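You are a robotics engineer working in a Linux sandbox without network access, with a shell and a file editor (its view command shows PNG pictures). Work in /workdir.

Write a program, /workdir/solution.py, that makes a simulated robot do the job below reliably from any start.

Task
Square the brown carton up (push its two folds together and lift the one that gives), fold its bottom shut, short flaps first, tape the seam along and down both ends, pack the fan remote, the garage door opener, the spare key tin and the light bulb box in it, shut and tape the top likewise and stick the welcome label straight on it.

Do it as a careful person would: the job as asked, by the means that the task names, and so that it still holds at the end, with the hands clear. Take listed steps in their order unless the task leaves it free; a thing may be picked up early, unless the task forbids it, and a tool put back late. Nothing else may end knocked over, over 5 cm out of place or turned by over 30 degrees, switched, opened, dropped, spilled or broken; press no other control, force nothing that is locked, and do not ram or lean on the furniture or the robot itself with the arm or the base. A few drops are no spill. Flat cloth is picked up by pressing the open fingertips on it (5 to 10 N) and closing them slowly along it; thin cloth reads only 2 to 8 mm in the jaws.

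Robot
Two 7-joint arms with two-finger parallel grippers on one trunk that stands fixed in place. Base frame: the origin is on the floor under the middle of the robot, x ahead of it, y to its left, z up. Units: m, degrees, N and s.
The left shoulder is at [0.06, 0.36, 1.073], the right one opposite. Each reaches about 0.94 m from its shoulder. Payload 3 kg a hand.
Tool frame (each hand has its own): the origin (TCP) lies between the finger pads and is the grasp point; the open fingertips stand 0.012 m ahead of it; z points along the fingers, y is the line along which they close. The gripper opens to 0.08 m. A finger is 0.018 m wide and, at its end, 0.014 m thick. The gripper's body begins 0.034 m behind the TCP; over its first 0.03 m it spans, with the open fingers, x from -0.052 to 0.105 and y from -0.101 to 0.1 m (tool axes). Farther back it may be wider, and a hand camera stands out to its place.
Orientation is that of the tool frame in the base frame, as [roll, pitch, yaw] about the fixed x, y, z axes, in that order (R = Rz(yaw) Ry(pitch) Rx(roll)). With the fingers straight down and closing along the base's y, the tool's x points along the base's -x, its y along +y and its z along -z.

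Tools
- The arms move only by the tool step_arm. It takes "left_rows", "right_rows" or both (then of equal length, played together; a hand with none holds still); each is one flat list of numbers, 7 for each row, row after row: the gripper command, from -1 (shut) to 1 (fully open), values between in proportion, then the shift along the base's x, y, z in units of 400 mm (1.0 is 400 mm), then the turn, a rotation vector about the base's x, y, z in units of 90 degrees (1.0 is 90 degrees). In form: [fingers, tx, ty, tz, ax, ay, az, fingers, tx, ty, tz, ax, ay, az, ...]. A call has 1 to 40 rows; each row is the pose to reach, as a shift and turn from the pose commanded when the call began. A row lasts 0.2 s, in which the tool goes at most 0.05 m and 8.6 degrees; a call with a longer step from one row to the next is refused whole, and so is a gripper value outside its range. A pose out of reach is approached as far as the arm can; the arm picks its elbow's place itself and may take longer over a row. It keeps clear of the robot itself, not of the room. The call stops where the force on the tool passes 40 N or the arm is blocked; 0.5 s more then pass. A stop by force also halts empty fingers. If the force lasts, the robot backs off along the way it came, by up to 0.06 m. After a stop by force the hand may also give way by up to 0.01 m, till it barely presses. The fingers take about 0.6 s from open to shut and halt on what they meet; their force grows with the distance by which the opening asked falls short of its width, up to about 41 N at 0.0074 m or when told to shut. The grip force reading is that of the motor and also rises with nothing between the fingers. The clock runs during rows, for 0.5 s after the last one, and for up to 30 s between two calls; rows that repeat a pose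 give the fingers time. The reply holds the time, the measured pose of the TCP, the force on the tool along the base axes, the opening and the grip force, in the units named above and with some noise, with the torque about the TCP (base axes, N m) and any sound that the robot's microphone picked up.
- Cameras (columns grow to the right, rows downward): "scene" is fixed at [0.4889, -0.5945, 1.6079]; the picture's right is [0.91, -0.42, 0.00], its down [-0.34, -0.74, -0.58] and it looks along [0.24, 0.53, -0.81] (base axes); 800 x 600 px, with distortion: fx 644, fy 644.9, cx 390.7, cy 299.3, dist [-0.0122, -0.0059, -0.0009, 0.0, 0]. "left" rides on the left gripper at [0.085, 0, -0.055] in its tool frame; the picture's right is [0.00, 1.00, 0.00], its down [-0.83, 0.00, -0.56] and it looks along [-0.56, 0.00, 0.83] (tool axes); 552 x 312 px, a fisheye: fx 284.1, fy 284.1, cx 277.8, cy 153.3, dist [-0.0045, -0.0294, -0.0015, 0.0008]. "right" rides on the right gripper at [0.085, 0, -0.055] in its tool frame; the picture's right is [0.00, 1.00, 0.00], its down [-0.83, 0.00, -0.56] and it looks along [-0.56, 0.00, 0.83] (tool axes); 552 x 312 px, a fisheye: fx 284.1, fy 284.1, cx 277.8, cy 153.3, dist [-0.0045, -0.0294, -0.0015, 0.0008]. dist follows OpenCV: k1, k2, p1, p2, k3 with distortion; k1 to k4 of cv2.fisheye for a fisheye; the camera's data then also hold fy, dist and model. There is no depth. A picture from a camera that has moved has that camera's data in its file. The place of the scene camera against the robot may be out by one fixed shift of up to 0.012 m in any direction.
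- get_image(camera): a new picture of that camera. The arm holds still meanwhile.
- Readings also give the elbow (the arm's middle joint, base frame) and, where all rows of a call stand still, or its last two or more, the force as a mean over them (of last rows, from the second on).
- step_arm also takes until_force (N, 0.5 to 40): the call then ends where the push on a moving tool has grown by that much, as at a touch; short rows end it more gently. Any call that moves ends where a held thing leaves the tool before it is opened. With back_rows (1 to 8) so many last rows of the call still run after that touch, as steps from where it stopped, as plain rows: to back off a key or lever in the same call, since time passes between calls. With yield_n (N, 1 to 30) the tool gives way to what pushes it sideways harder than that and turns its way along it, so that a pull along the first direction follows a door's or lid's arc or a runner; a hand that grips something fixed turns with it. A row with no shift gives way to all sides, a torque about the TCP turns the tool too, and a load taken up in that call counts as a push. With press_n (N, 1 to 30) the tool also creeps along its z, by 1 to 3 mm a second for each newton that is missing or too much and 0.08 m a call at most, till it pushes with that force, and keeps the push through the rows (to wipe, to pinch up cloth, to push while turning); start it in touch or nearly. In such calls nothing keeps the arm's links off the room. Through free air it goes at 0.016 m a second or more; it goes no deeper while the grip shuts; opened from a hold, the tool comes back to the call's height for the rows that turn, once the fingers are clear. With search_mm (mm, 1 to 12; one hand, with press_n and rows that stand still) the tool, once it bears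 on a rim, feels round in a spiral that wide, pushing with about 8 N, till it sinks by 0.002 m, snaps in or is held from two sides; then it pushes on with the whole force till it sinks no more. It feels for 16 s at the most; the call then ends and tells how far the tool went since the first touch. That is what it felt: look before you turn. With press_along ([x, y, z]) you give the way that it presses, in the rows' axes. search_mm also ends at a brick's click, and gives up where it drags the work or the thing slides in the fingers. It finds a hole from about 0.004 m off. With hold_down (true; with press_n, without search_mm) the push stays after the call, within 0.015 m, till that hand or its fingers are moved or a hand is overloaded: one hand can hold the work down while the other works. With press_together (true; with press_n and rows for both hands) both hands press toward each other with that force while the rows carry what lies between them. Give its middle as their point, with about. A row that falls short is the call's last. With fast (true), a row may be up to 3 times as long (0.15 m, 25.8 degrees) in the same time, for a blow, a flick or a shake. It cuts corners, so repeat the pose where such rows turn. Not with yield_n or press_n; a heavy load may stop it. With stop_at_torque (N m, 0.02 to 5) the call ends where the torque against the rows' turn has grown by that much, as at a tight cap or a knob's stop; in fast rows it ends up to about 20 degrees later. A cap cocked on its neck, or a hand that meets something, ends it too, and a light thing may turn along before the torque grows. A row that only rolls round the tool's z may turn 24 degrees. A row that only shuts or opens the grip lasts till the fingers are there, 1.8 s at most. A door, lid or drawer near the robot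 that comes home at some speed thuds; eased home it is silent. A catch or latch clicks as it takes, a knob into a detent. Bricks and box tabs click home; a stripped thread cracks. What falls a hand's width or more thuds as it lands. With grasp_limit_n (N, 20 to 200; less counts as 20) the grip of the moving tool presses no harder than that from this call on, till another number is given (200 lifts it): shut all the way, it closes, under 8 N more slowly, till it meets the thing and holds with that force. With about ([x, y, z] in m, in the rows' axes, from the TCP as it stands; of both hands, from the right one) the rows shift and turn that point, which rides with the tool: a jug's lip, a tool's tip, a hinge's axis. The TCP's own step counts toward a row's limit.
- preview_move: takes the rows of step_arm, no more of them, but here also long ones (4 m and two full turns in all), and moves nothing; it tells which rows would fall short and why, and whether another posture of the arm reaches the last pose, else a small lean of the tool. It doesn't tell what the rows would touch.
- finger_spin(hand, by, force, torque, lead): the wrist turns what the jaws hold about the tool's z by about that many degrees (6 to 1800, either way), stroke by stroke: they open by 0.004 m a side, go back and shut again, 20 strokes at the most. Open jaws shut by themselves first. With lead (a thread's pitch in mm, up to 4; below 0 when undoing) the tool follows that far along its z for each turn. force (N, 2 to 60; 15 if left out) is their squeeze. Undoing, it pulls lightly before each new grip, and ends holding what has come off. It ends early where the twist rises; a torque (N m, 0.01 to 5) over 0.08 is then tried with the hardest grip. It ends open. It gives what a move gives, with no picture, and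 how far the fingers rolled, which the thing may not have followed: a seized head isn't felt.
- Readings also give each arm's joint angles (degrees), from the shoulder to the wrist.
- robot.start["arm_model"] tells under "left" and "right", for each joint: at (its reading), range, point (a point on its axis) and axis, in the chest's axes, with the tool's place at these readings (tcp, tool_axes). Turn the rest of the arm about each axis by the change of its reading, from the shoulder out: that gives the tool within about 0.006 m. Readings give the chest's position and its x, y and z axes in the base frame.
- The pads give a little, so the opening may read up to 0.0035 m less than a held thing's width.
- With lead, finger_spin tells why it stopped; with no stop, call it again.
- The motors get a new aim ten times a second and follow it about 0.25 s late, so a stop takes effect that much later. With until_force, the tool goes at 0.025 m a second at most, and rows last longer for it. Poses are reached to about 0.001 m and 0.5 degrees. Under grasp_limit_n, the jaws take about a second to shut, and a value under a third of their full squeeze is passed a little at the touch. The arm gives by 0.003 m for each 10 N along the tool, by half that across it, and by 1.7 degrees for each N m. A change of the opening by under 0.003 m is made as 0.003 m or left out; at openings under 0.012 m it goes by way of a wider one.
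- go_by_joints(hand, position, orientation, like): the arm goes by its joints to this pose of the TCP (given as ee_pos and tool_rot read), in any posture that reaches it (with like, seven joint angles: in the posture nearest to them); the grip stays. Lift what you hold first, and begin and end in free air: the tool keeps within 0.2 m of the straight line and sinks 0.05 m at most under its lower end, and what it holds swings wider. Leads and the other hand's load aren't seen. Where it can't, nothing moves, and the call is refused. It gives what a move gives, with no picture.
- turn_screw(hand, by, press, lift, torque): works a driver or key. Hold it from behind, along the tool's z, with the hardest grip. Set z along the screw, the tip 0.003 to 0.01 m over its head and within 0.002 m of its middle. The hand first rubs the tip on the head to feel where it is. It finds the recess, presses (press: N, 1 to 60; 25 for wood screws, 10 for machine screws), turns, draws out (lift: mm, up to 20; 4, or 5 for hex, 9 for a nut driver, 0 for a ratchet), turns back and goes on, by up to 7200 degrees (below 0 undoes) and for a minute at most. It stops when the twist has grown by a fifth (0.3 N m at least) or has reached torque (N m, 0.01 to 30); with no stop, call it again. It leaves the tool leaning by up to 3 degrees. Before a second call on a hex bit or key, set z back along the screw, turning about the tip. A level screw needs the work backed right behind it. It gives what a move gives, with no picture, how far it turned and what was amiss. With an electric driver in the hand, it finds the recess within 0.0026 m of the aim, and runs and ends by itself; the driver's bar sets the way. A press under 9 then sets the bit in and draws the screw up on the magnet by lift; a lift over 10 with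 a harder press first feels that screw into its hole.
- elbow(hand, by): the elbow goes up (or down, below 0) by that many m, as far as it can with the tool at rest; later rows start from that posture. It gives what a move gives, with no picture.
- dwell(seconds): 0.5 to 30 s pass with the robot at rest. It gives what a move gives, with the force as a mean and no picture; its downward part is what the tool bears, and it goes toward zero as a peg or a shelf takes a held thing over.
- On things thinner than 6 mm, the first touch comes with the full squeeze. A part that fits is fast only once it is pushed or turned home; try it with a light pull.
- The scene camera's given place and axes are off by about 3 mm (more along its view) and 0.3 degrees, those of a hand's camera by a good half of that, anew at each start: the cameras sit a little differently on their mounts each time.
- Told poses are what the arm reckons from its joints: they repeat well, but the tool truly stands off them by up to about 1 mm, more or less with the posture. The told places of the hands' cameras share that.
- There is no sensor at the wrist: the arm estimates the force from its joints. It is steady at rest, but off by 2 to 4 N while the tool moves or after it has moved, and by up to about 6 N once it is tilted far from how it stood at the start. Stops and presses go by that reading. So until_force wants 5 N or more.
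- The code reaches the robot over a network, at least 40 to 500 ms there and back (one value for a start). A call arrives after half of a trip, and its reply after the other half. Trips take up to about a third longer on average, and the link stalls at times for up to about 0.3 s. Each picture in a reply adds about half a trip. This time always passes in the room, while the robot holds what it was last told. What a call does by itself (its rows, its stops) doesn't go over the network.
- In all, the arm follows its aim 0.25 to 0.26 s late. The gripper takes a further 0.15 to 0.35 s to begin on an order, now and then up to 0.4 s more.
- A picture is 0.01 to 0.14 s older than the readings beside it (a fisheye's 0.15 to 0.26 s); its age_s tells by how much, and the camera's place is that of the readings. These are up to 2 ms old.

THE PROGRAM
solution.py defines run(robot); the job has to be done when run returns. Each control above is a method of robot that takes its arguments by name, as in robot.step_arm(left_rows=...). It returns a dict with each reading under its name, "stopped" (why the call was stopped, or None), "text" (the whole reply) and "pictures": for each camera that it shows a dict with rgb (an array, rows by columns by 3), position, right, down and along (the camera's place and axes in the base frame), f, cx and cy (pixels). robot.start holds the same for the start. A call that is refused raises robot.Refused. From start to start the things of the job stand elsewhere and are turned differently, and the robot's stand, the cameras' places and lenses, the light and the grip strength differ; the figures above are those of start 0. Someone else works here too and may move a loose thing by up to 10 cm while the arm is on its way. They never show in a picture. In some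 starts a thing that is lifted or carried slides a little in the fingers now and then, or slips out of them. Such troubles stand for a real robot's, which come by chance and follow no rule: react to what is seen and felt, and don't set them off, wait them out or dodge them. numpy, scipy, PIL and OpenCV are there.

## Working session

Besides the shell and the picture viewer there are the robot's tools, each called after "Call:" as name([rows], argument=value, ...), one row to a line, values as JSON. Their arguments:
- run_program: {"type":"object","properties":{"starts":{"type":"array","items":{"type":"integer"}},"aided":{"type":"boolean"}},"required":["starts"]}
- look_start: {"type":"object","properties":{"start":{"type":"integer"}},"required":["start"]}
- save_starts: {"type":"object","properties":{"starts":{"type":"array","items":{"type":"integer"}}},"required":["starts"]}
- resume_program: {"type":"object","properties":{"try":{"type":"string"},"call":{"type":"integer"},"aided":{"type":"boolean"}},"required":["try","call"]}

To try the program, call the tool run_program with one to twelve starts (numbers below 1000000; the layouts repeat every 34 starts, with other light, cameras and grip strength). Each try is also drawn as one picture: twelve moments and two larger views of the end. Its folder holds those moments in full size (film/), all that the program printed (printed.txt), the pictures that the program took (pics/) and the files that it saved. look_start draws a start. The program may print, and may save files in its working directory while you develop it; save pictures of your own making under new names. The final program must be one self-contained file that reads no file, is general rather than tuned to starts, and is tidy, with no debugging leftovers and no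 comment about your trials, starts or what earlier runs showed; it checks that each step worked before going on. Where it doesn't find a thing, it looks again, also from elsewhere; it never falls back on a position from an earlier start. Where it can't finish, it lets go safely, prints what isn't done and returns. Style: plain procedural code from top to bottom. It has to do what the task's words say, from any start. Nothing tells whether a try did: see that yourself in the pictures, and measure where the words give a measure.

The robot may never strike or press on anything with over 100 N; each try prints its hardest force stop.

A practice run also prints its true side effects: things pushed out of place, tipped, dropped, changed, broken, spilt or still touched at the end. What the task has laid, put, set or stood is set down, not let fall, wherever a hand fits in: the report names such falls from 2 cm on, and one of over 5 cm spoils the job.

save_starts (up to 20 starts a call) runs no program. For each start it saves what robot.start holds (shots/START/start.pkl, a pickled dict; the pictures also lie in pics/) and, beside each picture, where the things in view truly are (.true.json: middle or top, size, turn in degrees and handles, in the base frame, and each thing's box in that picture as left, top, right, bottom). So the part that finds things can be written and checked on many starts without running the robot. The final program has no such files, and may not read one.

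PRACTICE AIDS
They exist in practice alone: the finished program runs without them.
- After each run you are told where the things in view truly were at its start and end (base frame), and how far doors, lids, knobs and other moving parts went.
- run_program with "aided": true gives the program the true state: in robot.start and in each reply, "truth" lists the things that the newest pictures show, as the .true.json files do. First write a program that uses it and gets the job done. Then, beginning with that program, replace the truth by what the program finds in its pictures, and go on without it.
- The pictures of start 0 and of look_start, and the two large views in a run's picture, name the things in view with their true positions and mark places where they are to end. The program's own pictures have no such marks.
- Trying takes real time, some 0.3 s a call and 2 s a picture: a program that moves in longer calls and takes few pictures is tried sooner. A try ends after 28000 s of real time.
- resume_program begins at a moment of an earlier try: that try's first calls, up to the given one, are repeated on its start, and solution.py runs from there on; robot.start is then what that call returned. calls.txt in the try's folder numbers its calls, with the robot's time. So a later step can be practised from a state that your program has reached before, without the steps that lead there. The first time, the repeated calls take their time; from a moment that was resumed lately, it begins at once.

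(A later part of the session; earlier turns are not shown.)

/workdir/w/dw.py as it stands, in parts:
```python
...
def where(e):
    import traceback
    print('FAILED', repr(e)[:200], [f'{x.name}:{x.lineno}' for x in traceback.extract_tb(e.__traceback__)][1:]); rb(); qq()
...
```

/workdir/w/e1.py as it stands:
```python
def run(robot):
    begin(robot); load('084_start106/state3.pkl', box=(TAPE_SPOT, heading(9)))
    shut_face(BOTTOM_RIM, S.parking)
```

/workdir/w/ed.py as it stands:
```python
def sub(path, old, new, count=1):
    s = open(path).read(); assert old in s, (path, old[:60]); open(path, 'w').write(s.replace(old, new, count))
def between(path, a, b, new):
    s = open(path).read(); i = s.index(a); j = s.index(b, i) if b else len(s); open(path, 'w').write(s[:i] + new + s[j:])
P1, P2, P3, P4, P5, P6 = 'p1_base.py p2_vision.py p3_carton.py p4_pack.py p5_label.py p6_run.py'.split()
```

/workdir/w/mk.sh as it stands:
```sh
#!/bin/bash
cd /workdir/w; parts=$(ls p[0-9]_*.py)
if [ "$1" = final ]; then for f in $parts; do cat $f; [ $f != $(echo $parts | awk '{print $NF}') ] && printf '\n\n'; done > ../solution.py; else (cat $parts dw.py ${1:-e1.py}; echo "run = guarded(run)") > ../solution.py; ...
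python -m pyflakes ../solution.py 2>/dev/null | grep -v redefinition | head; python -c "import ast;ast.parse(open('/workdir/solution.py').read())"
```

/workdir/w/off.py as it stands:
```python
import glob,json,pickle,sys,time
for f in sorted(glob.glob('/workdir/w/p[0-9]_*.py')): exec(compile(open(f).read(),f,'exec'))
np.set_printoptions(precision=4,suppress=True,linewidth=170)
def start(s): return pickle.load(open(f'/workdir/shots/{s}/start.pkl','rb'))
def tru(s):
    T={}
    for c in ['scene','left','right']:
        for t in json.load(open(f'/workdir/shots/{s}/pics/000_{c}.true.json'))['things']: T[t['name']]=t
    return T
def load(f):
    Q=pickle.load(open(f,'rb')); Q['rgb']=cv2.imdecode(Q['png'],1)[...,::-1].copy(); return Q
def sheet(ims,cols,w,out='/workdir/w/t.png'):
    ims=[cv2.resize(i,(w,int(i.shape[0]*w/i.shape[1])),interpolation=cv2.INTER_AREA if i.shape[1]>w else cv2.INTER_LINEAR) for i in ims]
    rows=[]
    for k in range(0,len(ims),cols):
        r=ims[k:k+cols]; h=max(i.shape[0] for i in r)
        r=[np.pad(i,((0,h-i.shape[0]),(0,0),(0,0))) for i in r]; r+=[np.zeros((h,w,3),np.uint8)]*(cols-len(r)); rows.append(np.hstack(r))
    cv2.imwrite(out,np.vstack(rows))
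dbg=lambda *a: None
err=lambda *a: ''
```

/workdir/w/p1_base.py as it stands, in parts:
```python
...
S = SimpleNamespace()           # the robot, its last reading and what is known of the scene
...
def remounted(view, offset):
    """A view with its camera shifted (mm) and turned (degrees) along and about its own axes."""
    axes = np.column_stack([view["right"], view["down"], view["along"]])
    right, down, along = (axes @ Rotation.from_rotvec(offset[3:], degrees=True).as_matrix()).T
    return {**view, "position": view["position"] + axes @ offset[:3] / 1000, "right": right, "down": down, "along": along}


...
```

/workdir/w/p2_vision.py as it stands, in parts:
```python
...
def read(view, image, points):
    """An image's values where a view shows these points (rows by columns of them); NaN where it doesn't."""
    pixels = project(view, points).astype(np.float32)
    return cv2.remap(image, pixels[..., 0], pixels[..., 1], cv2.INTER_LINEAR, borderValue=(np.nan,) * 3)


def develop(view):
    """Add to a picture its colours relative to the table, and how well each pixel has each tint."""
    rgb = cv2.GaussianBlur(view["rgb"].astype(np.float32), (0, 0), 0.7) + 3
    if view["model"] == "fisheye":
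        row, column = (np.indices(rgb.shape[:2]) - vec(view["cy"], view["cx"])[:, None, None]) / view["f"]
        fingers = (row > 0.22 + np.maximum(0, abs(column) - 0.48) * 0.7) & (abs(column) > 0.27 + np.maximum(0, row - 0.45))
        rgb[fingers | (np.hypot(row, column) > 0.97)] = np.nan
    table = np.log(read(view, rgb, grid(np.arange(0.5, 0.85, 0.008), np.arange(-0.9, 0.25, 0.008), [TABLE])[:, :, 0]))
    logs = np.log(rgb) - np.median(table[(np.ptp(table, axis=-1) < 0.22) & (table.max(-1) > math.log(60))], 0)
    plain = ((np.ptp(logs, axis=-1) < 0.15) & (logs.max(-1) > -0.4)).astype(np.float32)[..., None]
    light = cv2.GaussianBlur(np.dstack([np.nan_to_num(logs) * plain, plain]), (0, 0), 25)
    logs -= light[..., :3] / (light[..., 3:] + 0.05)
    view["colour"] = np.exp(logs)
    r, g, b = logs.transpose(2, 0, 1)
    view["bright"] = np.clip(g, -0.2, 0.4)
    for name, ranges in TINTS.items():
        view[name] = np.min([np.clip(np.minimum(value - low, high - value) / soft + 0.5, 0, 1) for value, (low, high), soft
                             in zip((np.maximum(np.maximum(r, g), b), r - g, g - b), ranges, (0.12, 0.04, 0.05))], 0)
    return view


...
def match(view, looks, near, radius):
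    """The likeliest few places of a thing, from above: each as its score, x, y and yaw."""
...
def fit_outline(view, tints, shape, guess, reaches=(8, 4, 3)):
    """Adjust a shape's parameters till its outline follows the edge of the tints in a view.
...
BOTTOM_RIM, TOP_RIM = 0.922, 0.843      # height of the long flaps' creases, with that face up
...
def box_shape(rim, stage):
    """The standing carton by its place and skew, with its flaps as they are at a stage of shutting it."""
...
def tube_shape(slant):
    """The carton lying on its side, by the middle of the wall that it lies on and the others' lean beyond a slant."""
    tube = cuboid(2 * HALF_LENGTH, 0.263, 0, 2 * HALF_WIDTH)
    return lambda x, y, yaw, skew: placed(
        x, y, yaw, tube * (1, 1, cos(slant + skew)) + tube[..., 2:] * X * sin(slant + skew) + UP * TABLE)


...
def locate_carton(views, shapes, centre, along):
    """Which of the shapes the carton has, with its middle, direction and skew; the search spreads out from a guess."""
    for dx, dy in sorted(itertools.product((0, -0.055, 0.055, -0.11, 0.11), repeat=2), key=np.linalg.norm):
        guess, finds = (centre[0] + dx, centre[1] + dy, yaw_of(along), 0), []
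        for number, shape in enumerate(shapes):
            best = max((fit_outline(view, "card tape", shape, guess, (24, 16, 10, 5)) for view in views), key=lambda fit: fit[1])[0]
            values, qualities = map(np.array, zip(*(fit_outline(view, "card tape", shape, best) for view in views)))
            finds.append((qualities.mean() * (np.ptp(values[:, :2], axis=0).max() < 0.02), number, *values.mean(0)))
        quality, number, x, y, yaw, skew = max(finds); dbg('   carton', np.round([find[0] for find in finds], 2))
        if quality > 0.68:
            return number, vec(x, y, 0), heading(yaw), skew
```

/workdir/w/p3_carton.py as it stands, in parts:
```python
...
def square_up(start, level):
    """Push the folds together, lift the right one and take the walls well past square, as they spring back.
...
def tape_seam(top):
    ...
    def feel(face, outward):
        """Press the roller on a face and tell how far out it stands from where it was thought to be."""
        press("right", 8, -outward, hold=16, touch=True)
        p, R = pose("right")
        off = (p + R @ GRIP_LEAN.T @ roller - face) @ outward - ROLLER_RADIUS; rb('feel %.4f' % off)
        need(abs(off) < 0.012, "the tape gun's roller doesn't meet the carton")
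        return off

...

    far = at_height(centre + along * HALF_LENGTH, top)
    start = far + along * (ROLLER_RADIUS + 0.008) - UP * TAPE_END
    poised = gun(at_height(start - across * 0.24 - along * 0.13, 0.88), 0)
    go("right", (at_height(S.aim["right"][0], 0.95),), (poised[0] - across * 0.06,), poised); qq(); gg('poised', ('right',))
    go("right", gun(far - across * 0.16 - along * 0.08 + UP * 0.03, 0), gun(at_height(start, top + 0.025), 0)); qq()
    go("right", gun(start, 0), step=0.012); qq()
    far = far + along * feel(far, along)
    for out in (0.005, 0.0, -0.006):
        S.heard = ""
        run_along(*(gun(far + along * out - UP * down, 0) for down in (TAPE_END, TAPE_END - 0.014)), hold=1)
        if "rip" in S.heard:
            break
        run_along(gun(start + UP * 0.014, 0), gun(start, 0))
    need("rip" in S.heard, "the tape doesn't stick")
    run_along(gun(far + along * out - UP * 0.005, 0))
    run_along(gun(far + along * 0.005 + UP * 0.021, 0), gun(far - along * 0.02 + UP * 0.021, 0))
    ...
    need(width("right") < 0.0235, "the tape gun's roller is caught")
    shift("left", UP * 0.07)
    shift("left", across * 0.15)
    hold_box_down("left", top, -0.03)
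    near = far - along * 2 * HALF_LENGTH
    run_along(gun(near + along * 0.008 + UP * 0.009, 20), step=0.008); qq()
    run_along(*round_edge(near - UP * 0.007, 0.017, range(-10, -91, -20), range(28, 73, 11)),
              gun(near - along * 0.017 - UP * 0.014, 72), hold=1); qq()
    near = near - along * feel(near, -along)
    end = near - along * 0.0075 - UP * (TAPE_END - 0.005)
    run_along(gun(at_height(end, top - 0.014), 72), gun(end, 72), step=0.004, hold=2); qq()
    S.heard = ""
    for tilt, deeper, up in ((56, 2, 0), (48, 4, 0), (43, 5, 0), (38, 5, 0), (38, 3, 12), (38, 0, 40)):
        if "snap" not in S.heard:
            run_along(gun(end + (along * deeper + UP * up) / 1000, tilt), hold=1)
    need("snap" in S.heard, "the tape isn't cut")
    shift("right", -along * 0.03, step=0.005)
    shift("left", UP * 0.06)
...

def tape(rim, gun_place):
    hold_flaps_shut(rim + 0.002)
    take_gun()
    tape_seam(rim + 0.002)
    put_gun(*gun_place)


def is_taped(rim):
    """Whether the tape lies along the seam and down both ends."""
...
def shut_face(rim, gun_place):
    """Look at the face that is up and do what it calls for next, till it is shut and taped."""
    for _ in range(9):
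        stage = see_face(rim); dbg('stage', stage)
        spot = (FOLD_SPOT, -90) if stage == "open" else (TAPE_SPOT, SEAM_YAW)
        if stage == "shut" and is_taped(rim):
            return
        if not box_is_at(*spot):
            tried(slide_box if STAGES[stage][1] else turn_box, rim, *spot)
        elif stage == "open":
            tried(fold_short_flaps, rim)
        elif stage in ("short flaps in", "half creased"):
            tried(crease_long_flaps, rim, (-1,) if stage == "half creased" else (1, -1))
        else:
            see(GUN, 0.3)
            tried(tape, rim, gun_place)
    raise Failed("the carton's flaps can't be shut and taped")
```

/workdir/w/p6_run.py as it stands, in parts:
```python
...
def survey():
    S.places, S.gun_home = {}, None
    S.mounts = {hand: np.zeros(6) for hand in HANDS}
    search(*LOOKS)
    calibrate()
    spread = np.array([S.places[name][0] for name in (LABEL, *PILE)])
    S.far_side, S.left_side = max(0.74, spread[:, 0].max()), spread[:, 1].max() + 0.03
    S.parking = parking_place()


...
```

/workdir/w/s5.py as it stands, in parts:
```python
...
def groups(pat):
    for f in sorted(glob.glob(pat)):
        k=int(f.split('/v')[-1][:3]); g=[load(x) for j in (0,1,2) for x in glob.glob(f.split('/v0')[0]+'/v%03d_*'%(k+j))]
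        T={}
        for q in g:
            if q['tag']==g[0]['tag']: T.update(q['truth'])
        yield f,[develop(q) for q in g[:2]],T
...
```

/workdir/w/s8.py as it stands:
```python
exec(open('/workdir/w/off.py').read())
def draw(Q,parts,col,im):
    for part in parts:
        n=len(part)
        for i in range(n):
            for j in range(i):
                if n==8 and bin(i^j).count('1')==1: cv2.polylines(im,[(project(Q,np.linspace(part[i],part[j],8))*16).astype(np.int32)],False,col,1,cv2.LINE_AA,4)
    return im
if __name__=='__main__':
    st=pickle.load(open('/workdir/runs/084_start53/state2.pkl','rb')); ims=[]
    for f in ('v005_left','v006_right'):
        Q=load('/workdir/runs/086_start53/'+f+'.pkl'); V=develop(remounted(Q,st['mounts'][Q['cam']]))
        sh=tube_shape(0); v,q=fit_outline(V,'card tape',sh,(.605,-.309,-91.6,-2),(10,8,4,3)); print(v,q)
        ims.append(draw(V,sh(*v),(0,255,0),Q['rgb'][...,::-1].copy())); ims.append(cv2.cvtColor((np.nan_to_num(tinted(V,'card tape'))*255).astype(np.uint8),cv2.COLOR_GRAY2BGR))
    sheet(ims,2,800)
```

View /workdir/w/t.png

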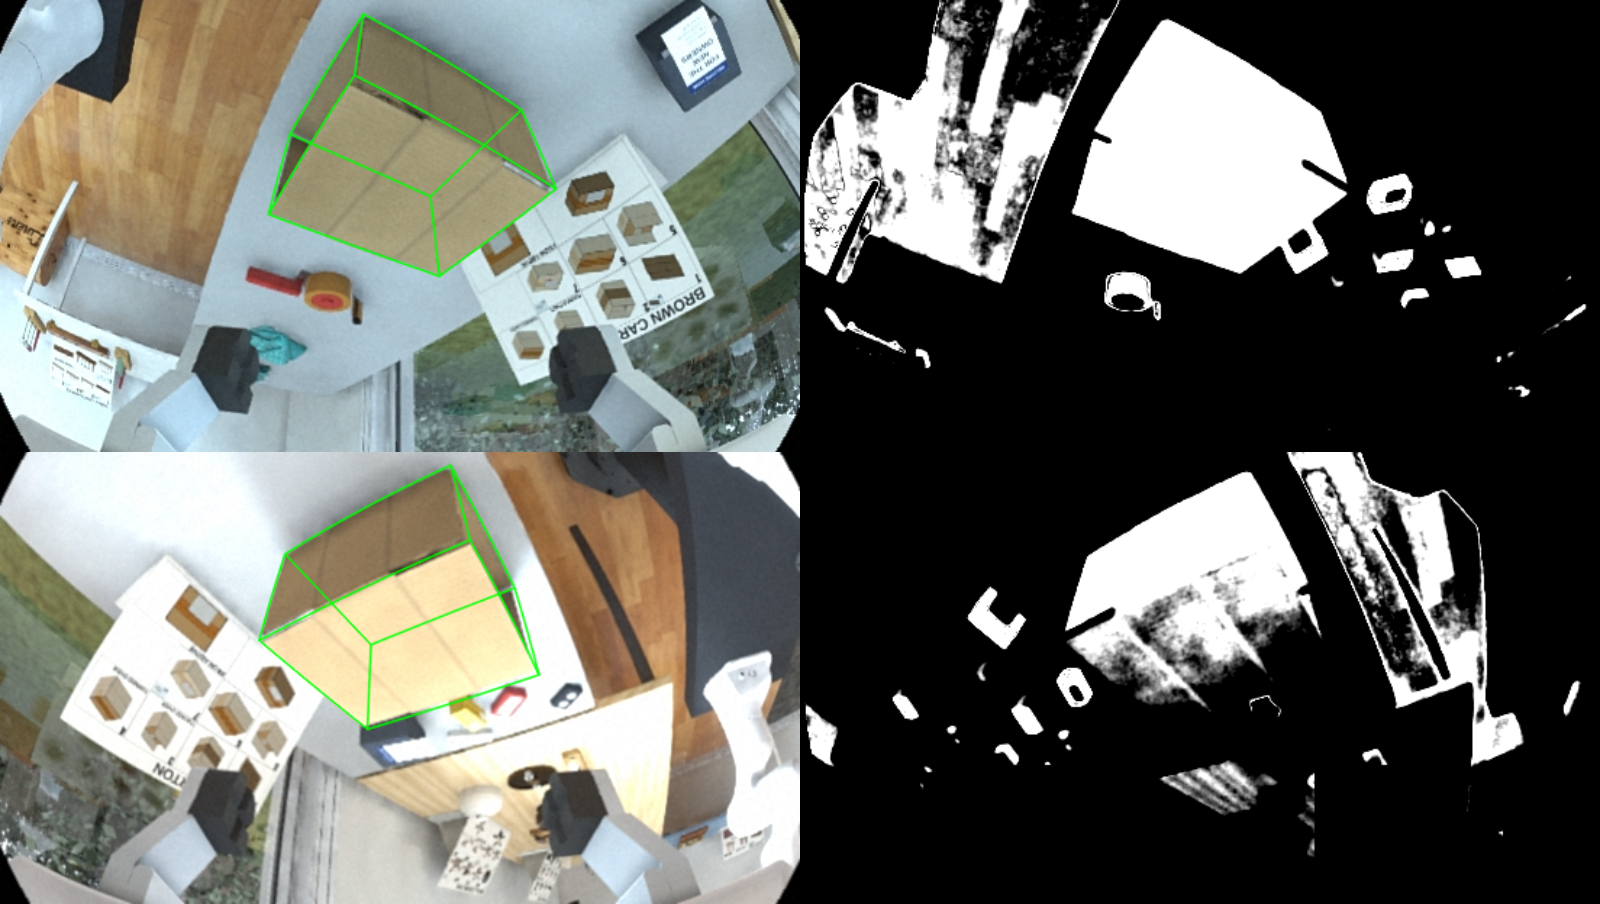

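```bash
cd /workdir/w; python - <<'E'
from ed import *
sub(P2, '''    view["bright"] = np.clip(g, -0.2, 0.4)
''', '''    r = np.where(rgb[..., 0] > 248, np.maximum(r, g + np.minimum(0.2, 0.55 * (g - b))), r)    # red is the first to burn out
    view["bright"] = np.clip(g, -0.2, 0.4)
''')
sub(P2, "quality > 0.68", "quality > 0.63")
sub(P3, "for out in (0.005, 0.0, -0.006):", "for out in (0.0, -0.005, -0.01):")
sub(P3, '''    near = near - along * feel(near, -along)
''', '''    S.unbroken = "snap" not in S.heard
    near = near - along * feel(near, -along)
''')
sub(P3, '''        if stage == "shut" and is_taped(rim):''', '''        if stage == "shut" and S.unbroken and is_taped(rim):''')
sub(P3, '''def tape(rim, gun_place):
''', '''def tape(rim, gun_place):
    S.unbroken = False
''')
E
python s8.py; cat > s9.py <<'E'
exec(open('/workdir/w/off.py').read())
import re
# re-evaluate all carton sightings of runs
from multiprocessing import Pool
def job(a):
    d,k,x,y,yaw,n,stage_=a
    st=pickle.load(open(d+'/state2.pkl','rb'))
    V=[develop(remounted(Q,st['mounts'][Q['cam']])) for Q in (load(glob.glob(d+'/v%03d_*'%j)[0]) for j in (k-1,k))]
    shapes=[tube_shape(0),upended_shape]+[box_shape(r,s) for r in (BOTTOM_RIM,TOP_RIM) for s in ('open','short flaps in','creased','shut')]
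    q=[[fit_outline(v,'card tape',s,(x,y,yaw,0),(5,4,3))[1] for v in V] for s in shapes]
    b=int(np.argmax(np.mean(q,1))); return d[-8:],k,b,np.round(q[b],2).tolist(),n
J=[]
for d in sorted(glob.glob('/workdir/runs/'+sys.argv[1]+'*')):
    for l in open(d+'/printed.txt'):
        m=re.match(r'  pic (\d+)',l)
        if m: k=int(m[1])
        if l.startswith('   carton'): n=max(map(float,re.findall(r'[\d.]+',l)))
        m=re.match(r'BOX \[\s*([-\d.]+)\s+([-\d.]+)\s*\] yaw ([-\d.]+)',l)
        if m: J.append((d,k,*map(float,m.groups()),n,0))
with Pool(6) as p:
    R=p.map(job,J)
for d in sorted({r[0] for r in R}): print(d,' '.join(f"{r[2]}:{r[4]}>{r[3][0]}/{r[3][1]}" for r in R if r[0]==d))
E
nproc; time python s9.py 084
```

```text
[  0.6063  -0.3115 -91.6686  -3.77  ] 0.8121827411167513
[  0.603   -0.3071 -91.629    1.2296] 0.7777777777777778
2
_start41 0:0.77>0.79/0.76 2:0.9>0.93/0.86 3:0.9>0.92/0.89 3:0.86>0.88/0.84 4:0.91>0.9/0.92 5:0.88>0.86/0.87 5:0.89>0.9/0.87 1:0.83>0.82/0.84 6:0.93>0.93/0.93 6:0.92>0.91/0.92 6:0.92>0.9/0.93 6:0.93>0.94/0.91 6:0.93>0.94/0.91 6:0.92>0.92/0.92 6:0.92>0.93/0.91 6:0.91>0.91/0.92 6:0.95>0.93/0.97 7:0.96>0.96/0.95 7:0.96>0.96/0.96 8:0.91>0.94/0.88 9:0.88>0.85/0.9 9:0.91>0.91/0.91 9:0.81>0.89/0.72
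start102 0:0.71>0.77/0.65 2:0.76>0.84/0.67 3:0.79>0.84/0.75 3:0.76>0.76/0.76 4:0.84>0.82/0.84 5:0.83>0.8/0.83 5:0.81>0.8/0.83 1:0.73>0.71/0.77 5:0.81>0.81/0.85 6:0.78>0.74/0.81 6:0.79>0.76/0.82 6:0.79>0.78/0.81 6:0.79>0.77/0.81 6:0.79>0.77/0.82 6:0.79>0.77/0.82 6:0.8>0.81/0.79 6:0.79>0.76/0.82 6:0.86>0.89/0.83 7:0.85>0.87/0.84 7:0.83>0.8/0.85 8:0.76>0.75/0.77 9:0.81>0.79/0.82 9:0.8>0.74/0.87 9:0.72>0.77/0.66
start106 0:0.75>0.79/0.68 2:0.79>0.82/0.77 3:0.79>0.8/0.78 3:0.8>0.85/0.77 4:0.86>0.87/0.86 5:0.85>0.86/0.84 5:0.84>0.86/0.82 5:0.81>0.79/0.82 5:0.84>0.84/0.83 5:0.84>0.85/0.81
start117 0:0.71>0.73/0.69 2:0.8>0.85/0.73 3:0.81>0.84/0.77 3:0.76>0.81/0.72 4:0.82>0.84/0.81 5:0.84>0.83/0.85 5:0.84>0.82/0.86 1:0.72>0.73/0.73 5:0.77>0.81/0.8 6:0.82>0.83/0.81 6:0.8>0.81/0.79 6:0.83>0.85/0.82 6:0.83>0.84/0.83 6:0.8>0.78/0.83 6:0.8>0.81/0.81 6:0.79>0.82/0.75 6:0.88>0.91/0.86 7:0.87>0.92/0.83 7:0.82>0.82/0.83 8:0.8>0.81/0.79 9:0.82>0.79/0.86 9:0.84>0.83/0.86 9:0.76>0.84/0.67
real	0m33.613s
user	1m3.986s
sys	0m1.192s
```

```bash
cd /workdir/w; python - <<'E'
from ed import *
sub(P6, "S.places, S.gun_home = {}, None", "S.places, S.gun_home, S.unbroken = {}, None, False")
E
grep -lE 'slipped|left the|thud' ../runs/0[6-8]*/printed.txt | while read f; do echo $f; grep -nE 'slipped|left the|thud' $f | cut -c1-170 | head -4; done; echo > e1.py; ./mk.sh
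```

```text
../runs/074_start41/printed.txt
61:   STOP stopped in row 13 (right hand): the held thing left the tool; the commanded pose is now the measured one
62:a move of the right hand ended early (stopped in row 13 (right hand): the held thing left the tool; the commanded pose is now the measured one); trying again
63:FAILED Failed('a move of the right hand ended early (stopped in row 13 (right hand): the held thing left the tool; the commanded pose is now the measured one)') ['brin
84:   STOP stopped in row 11 (right hand): the held thing left the tool; the commanded pose is now the measured one
../runs/074_start53/printed.txt
61:   STOP stopped in row 16 (right hand): the held thing left the tool; the commanded pose is now the measured one
62:a move of the right hand ended early (stopped in row 16 (right hand): the held thing left the tool; the commanded pose is now the measured one); trying again
63:FAILED Failed('a move of the right hand ended early (stopped in row 16 (right hand): the held thing left the tool; the commanded pose is now the measured one)') ['brin
../runs/076_start41/printed.txt
17:   STOP stopped in row 3 (right hand): the held thing left the tool; the commanded pose is now the measured one
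../runs/077_start53/printed.txt
115:   STOP stopped in row 9 (right hand): the held thing left the tool; the commanded pose is now the measured one
116:Letting go, as a move of the right hand ended early (stopped in row 9 (right hand): the held thing left the tool; the commanded pose is now the measured one).
117:FAILED Failed('a move of the right hand ended early (stopped in row 9 (right hand): the held thing left the tool; the commanded pose is now the measured one)') ['tape
../runs/078_start53/printed.txt
12:   STOP stopped in row 9 (right hand): the held thing left the tool; the commanded pose is now the measured one
13:Letting go, as a move of the right hand ended early (stopped in row 9 (right hand): the held thing left the tool; the commanded pose is now the measured one).
14:FAILED Failed('a move of the right hand ended early (stopped in row 9 (right hand): the held thing left the tool; the commanded pose is now the measured one)') ['tape:
114:   STOP stopped in row 15 (right hand): the held thing left the tool; the commanded pose is now the measured one
```

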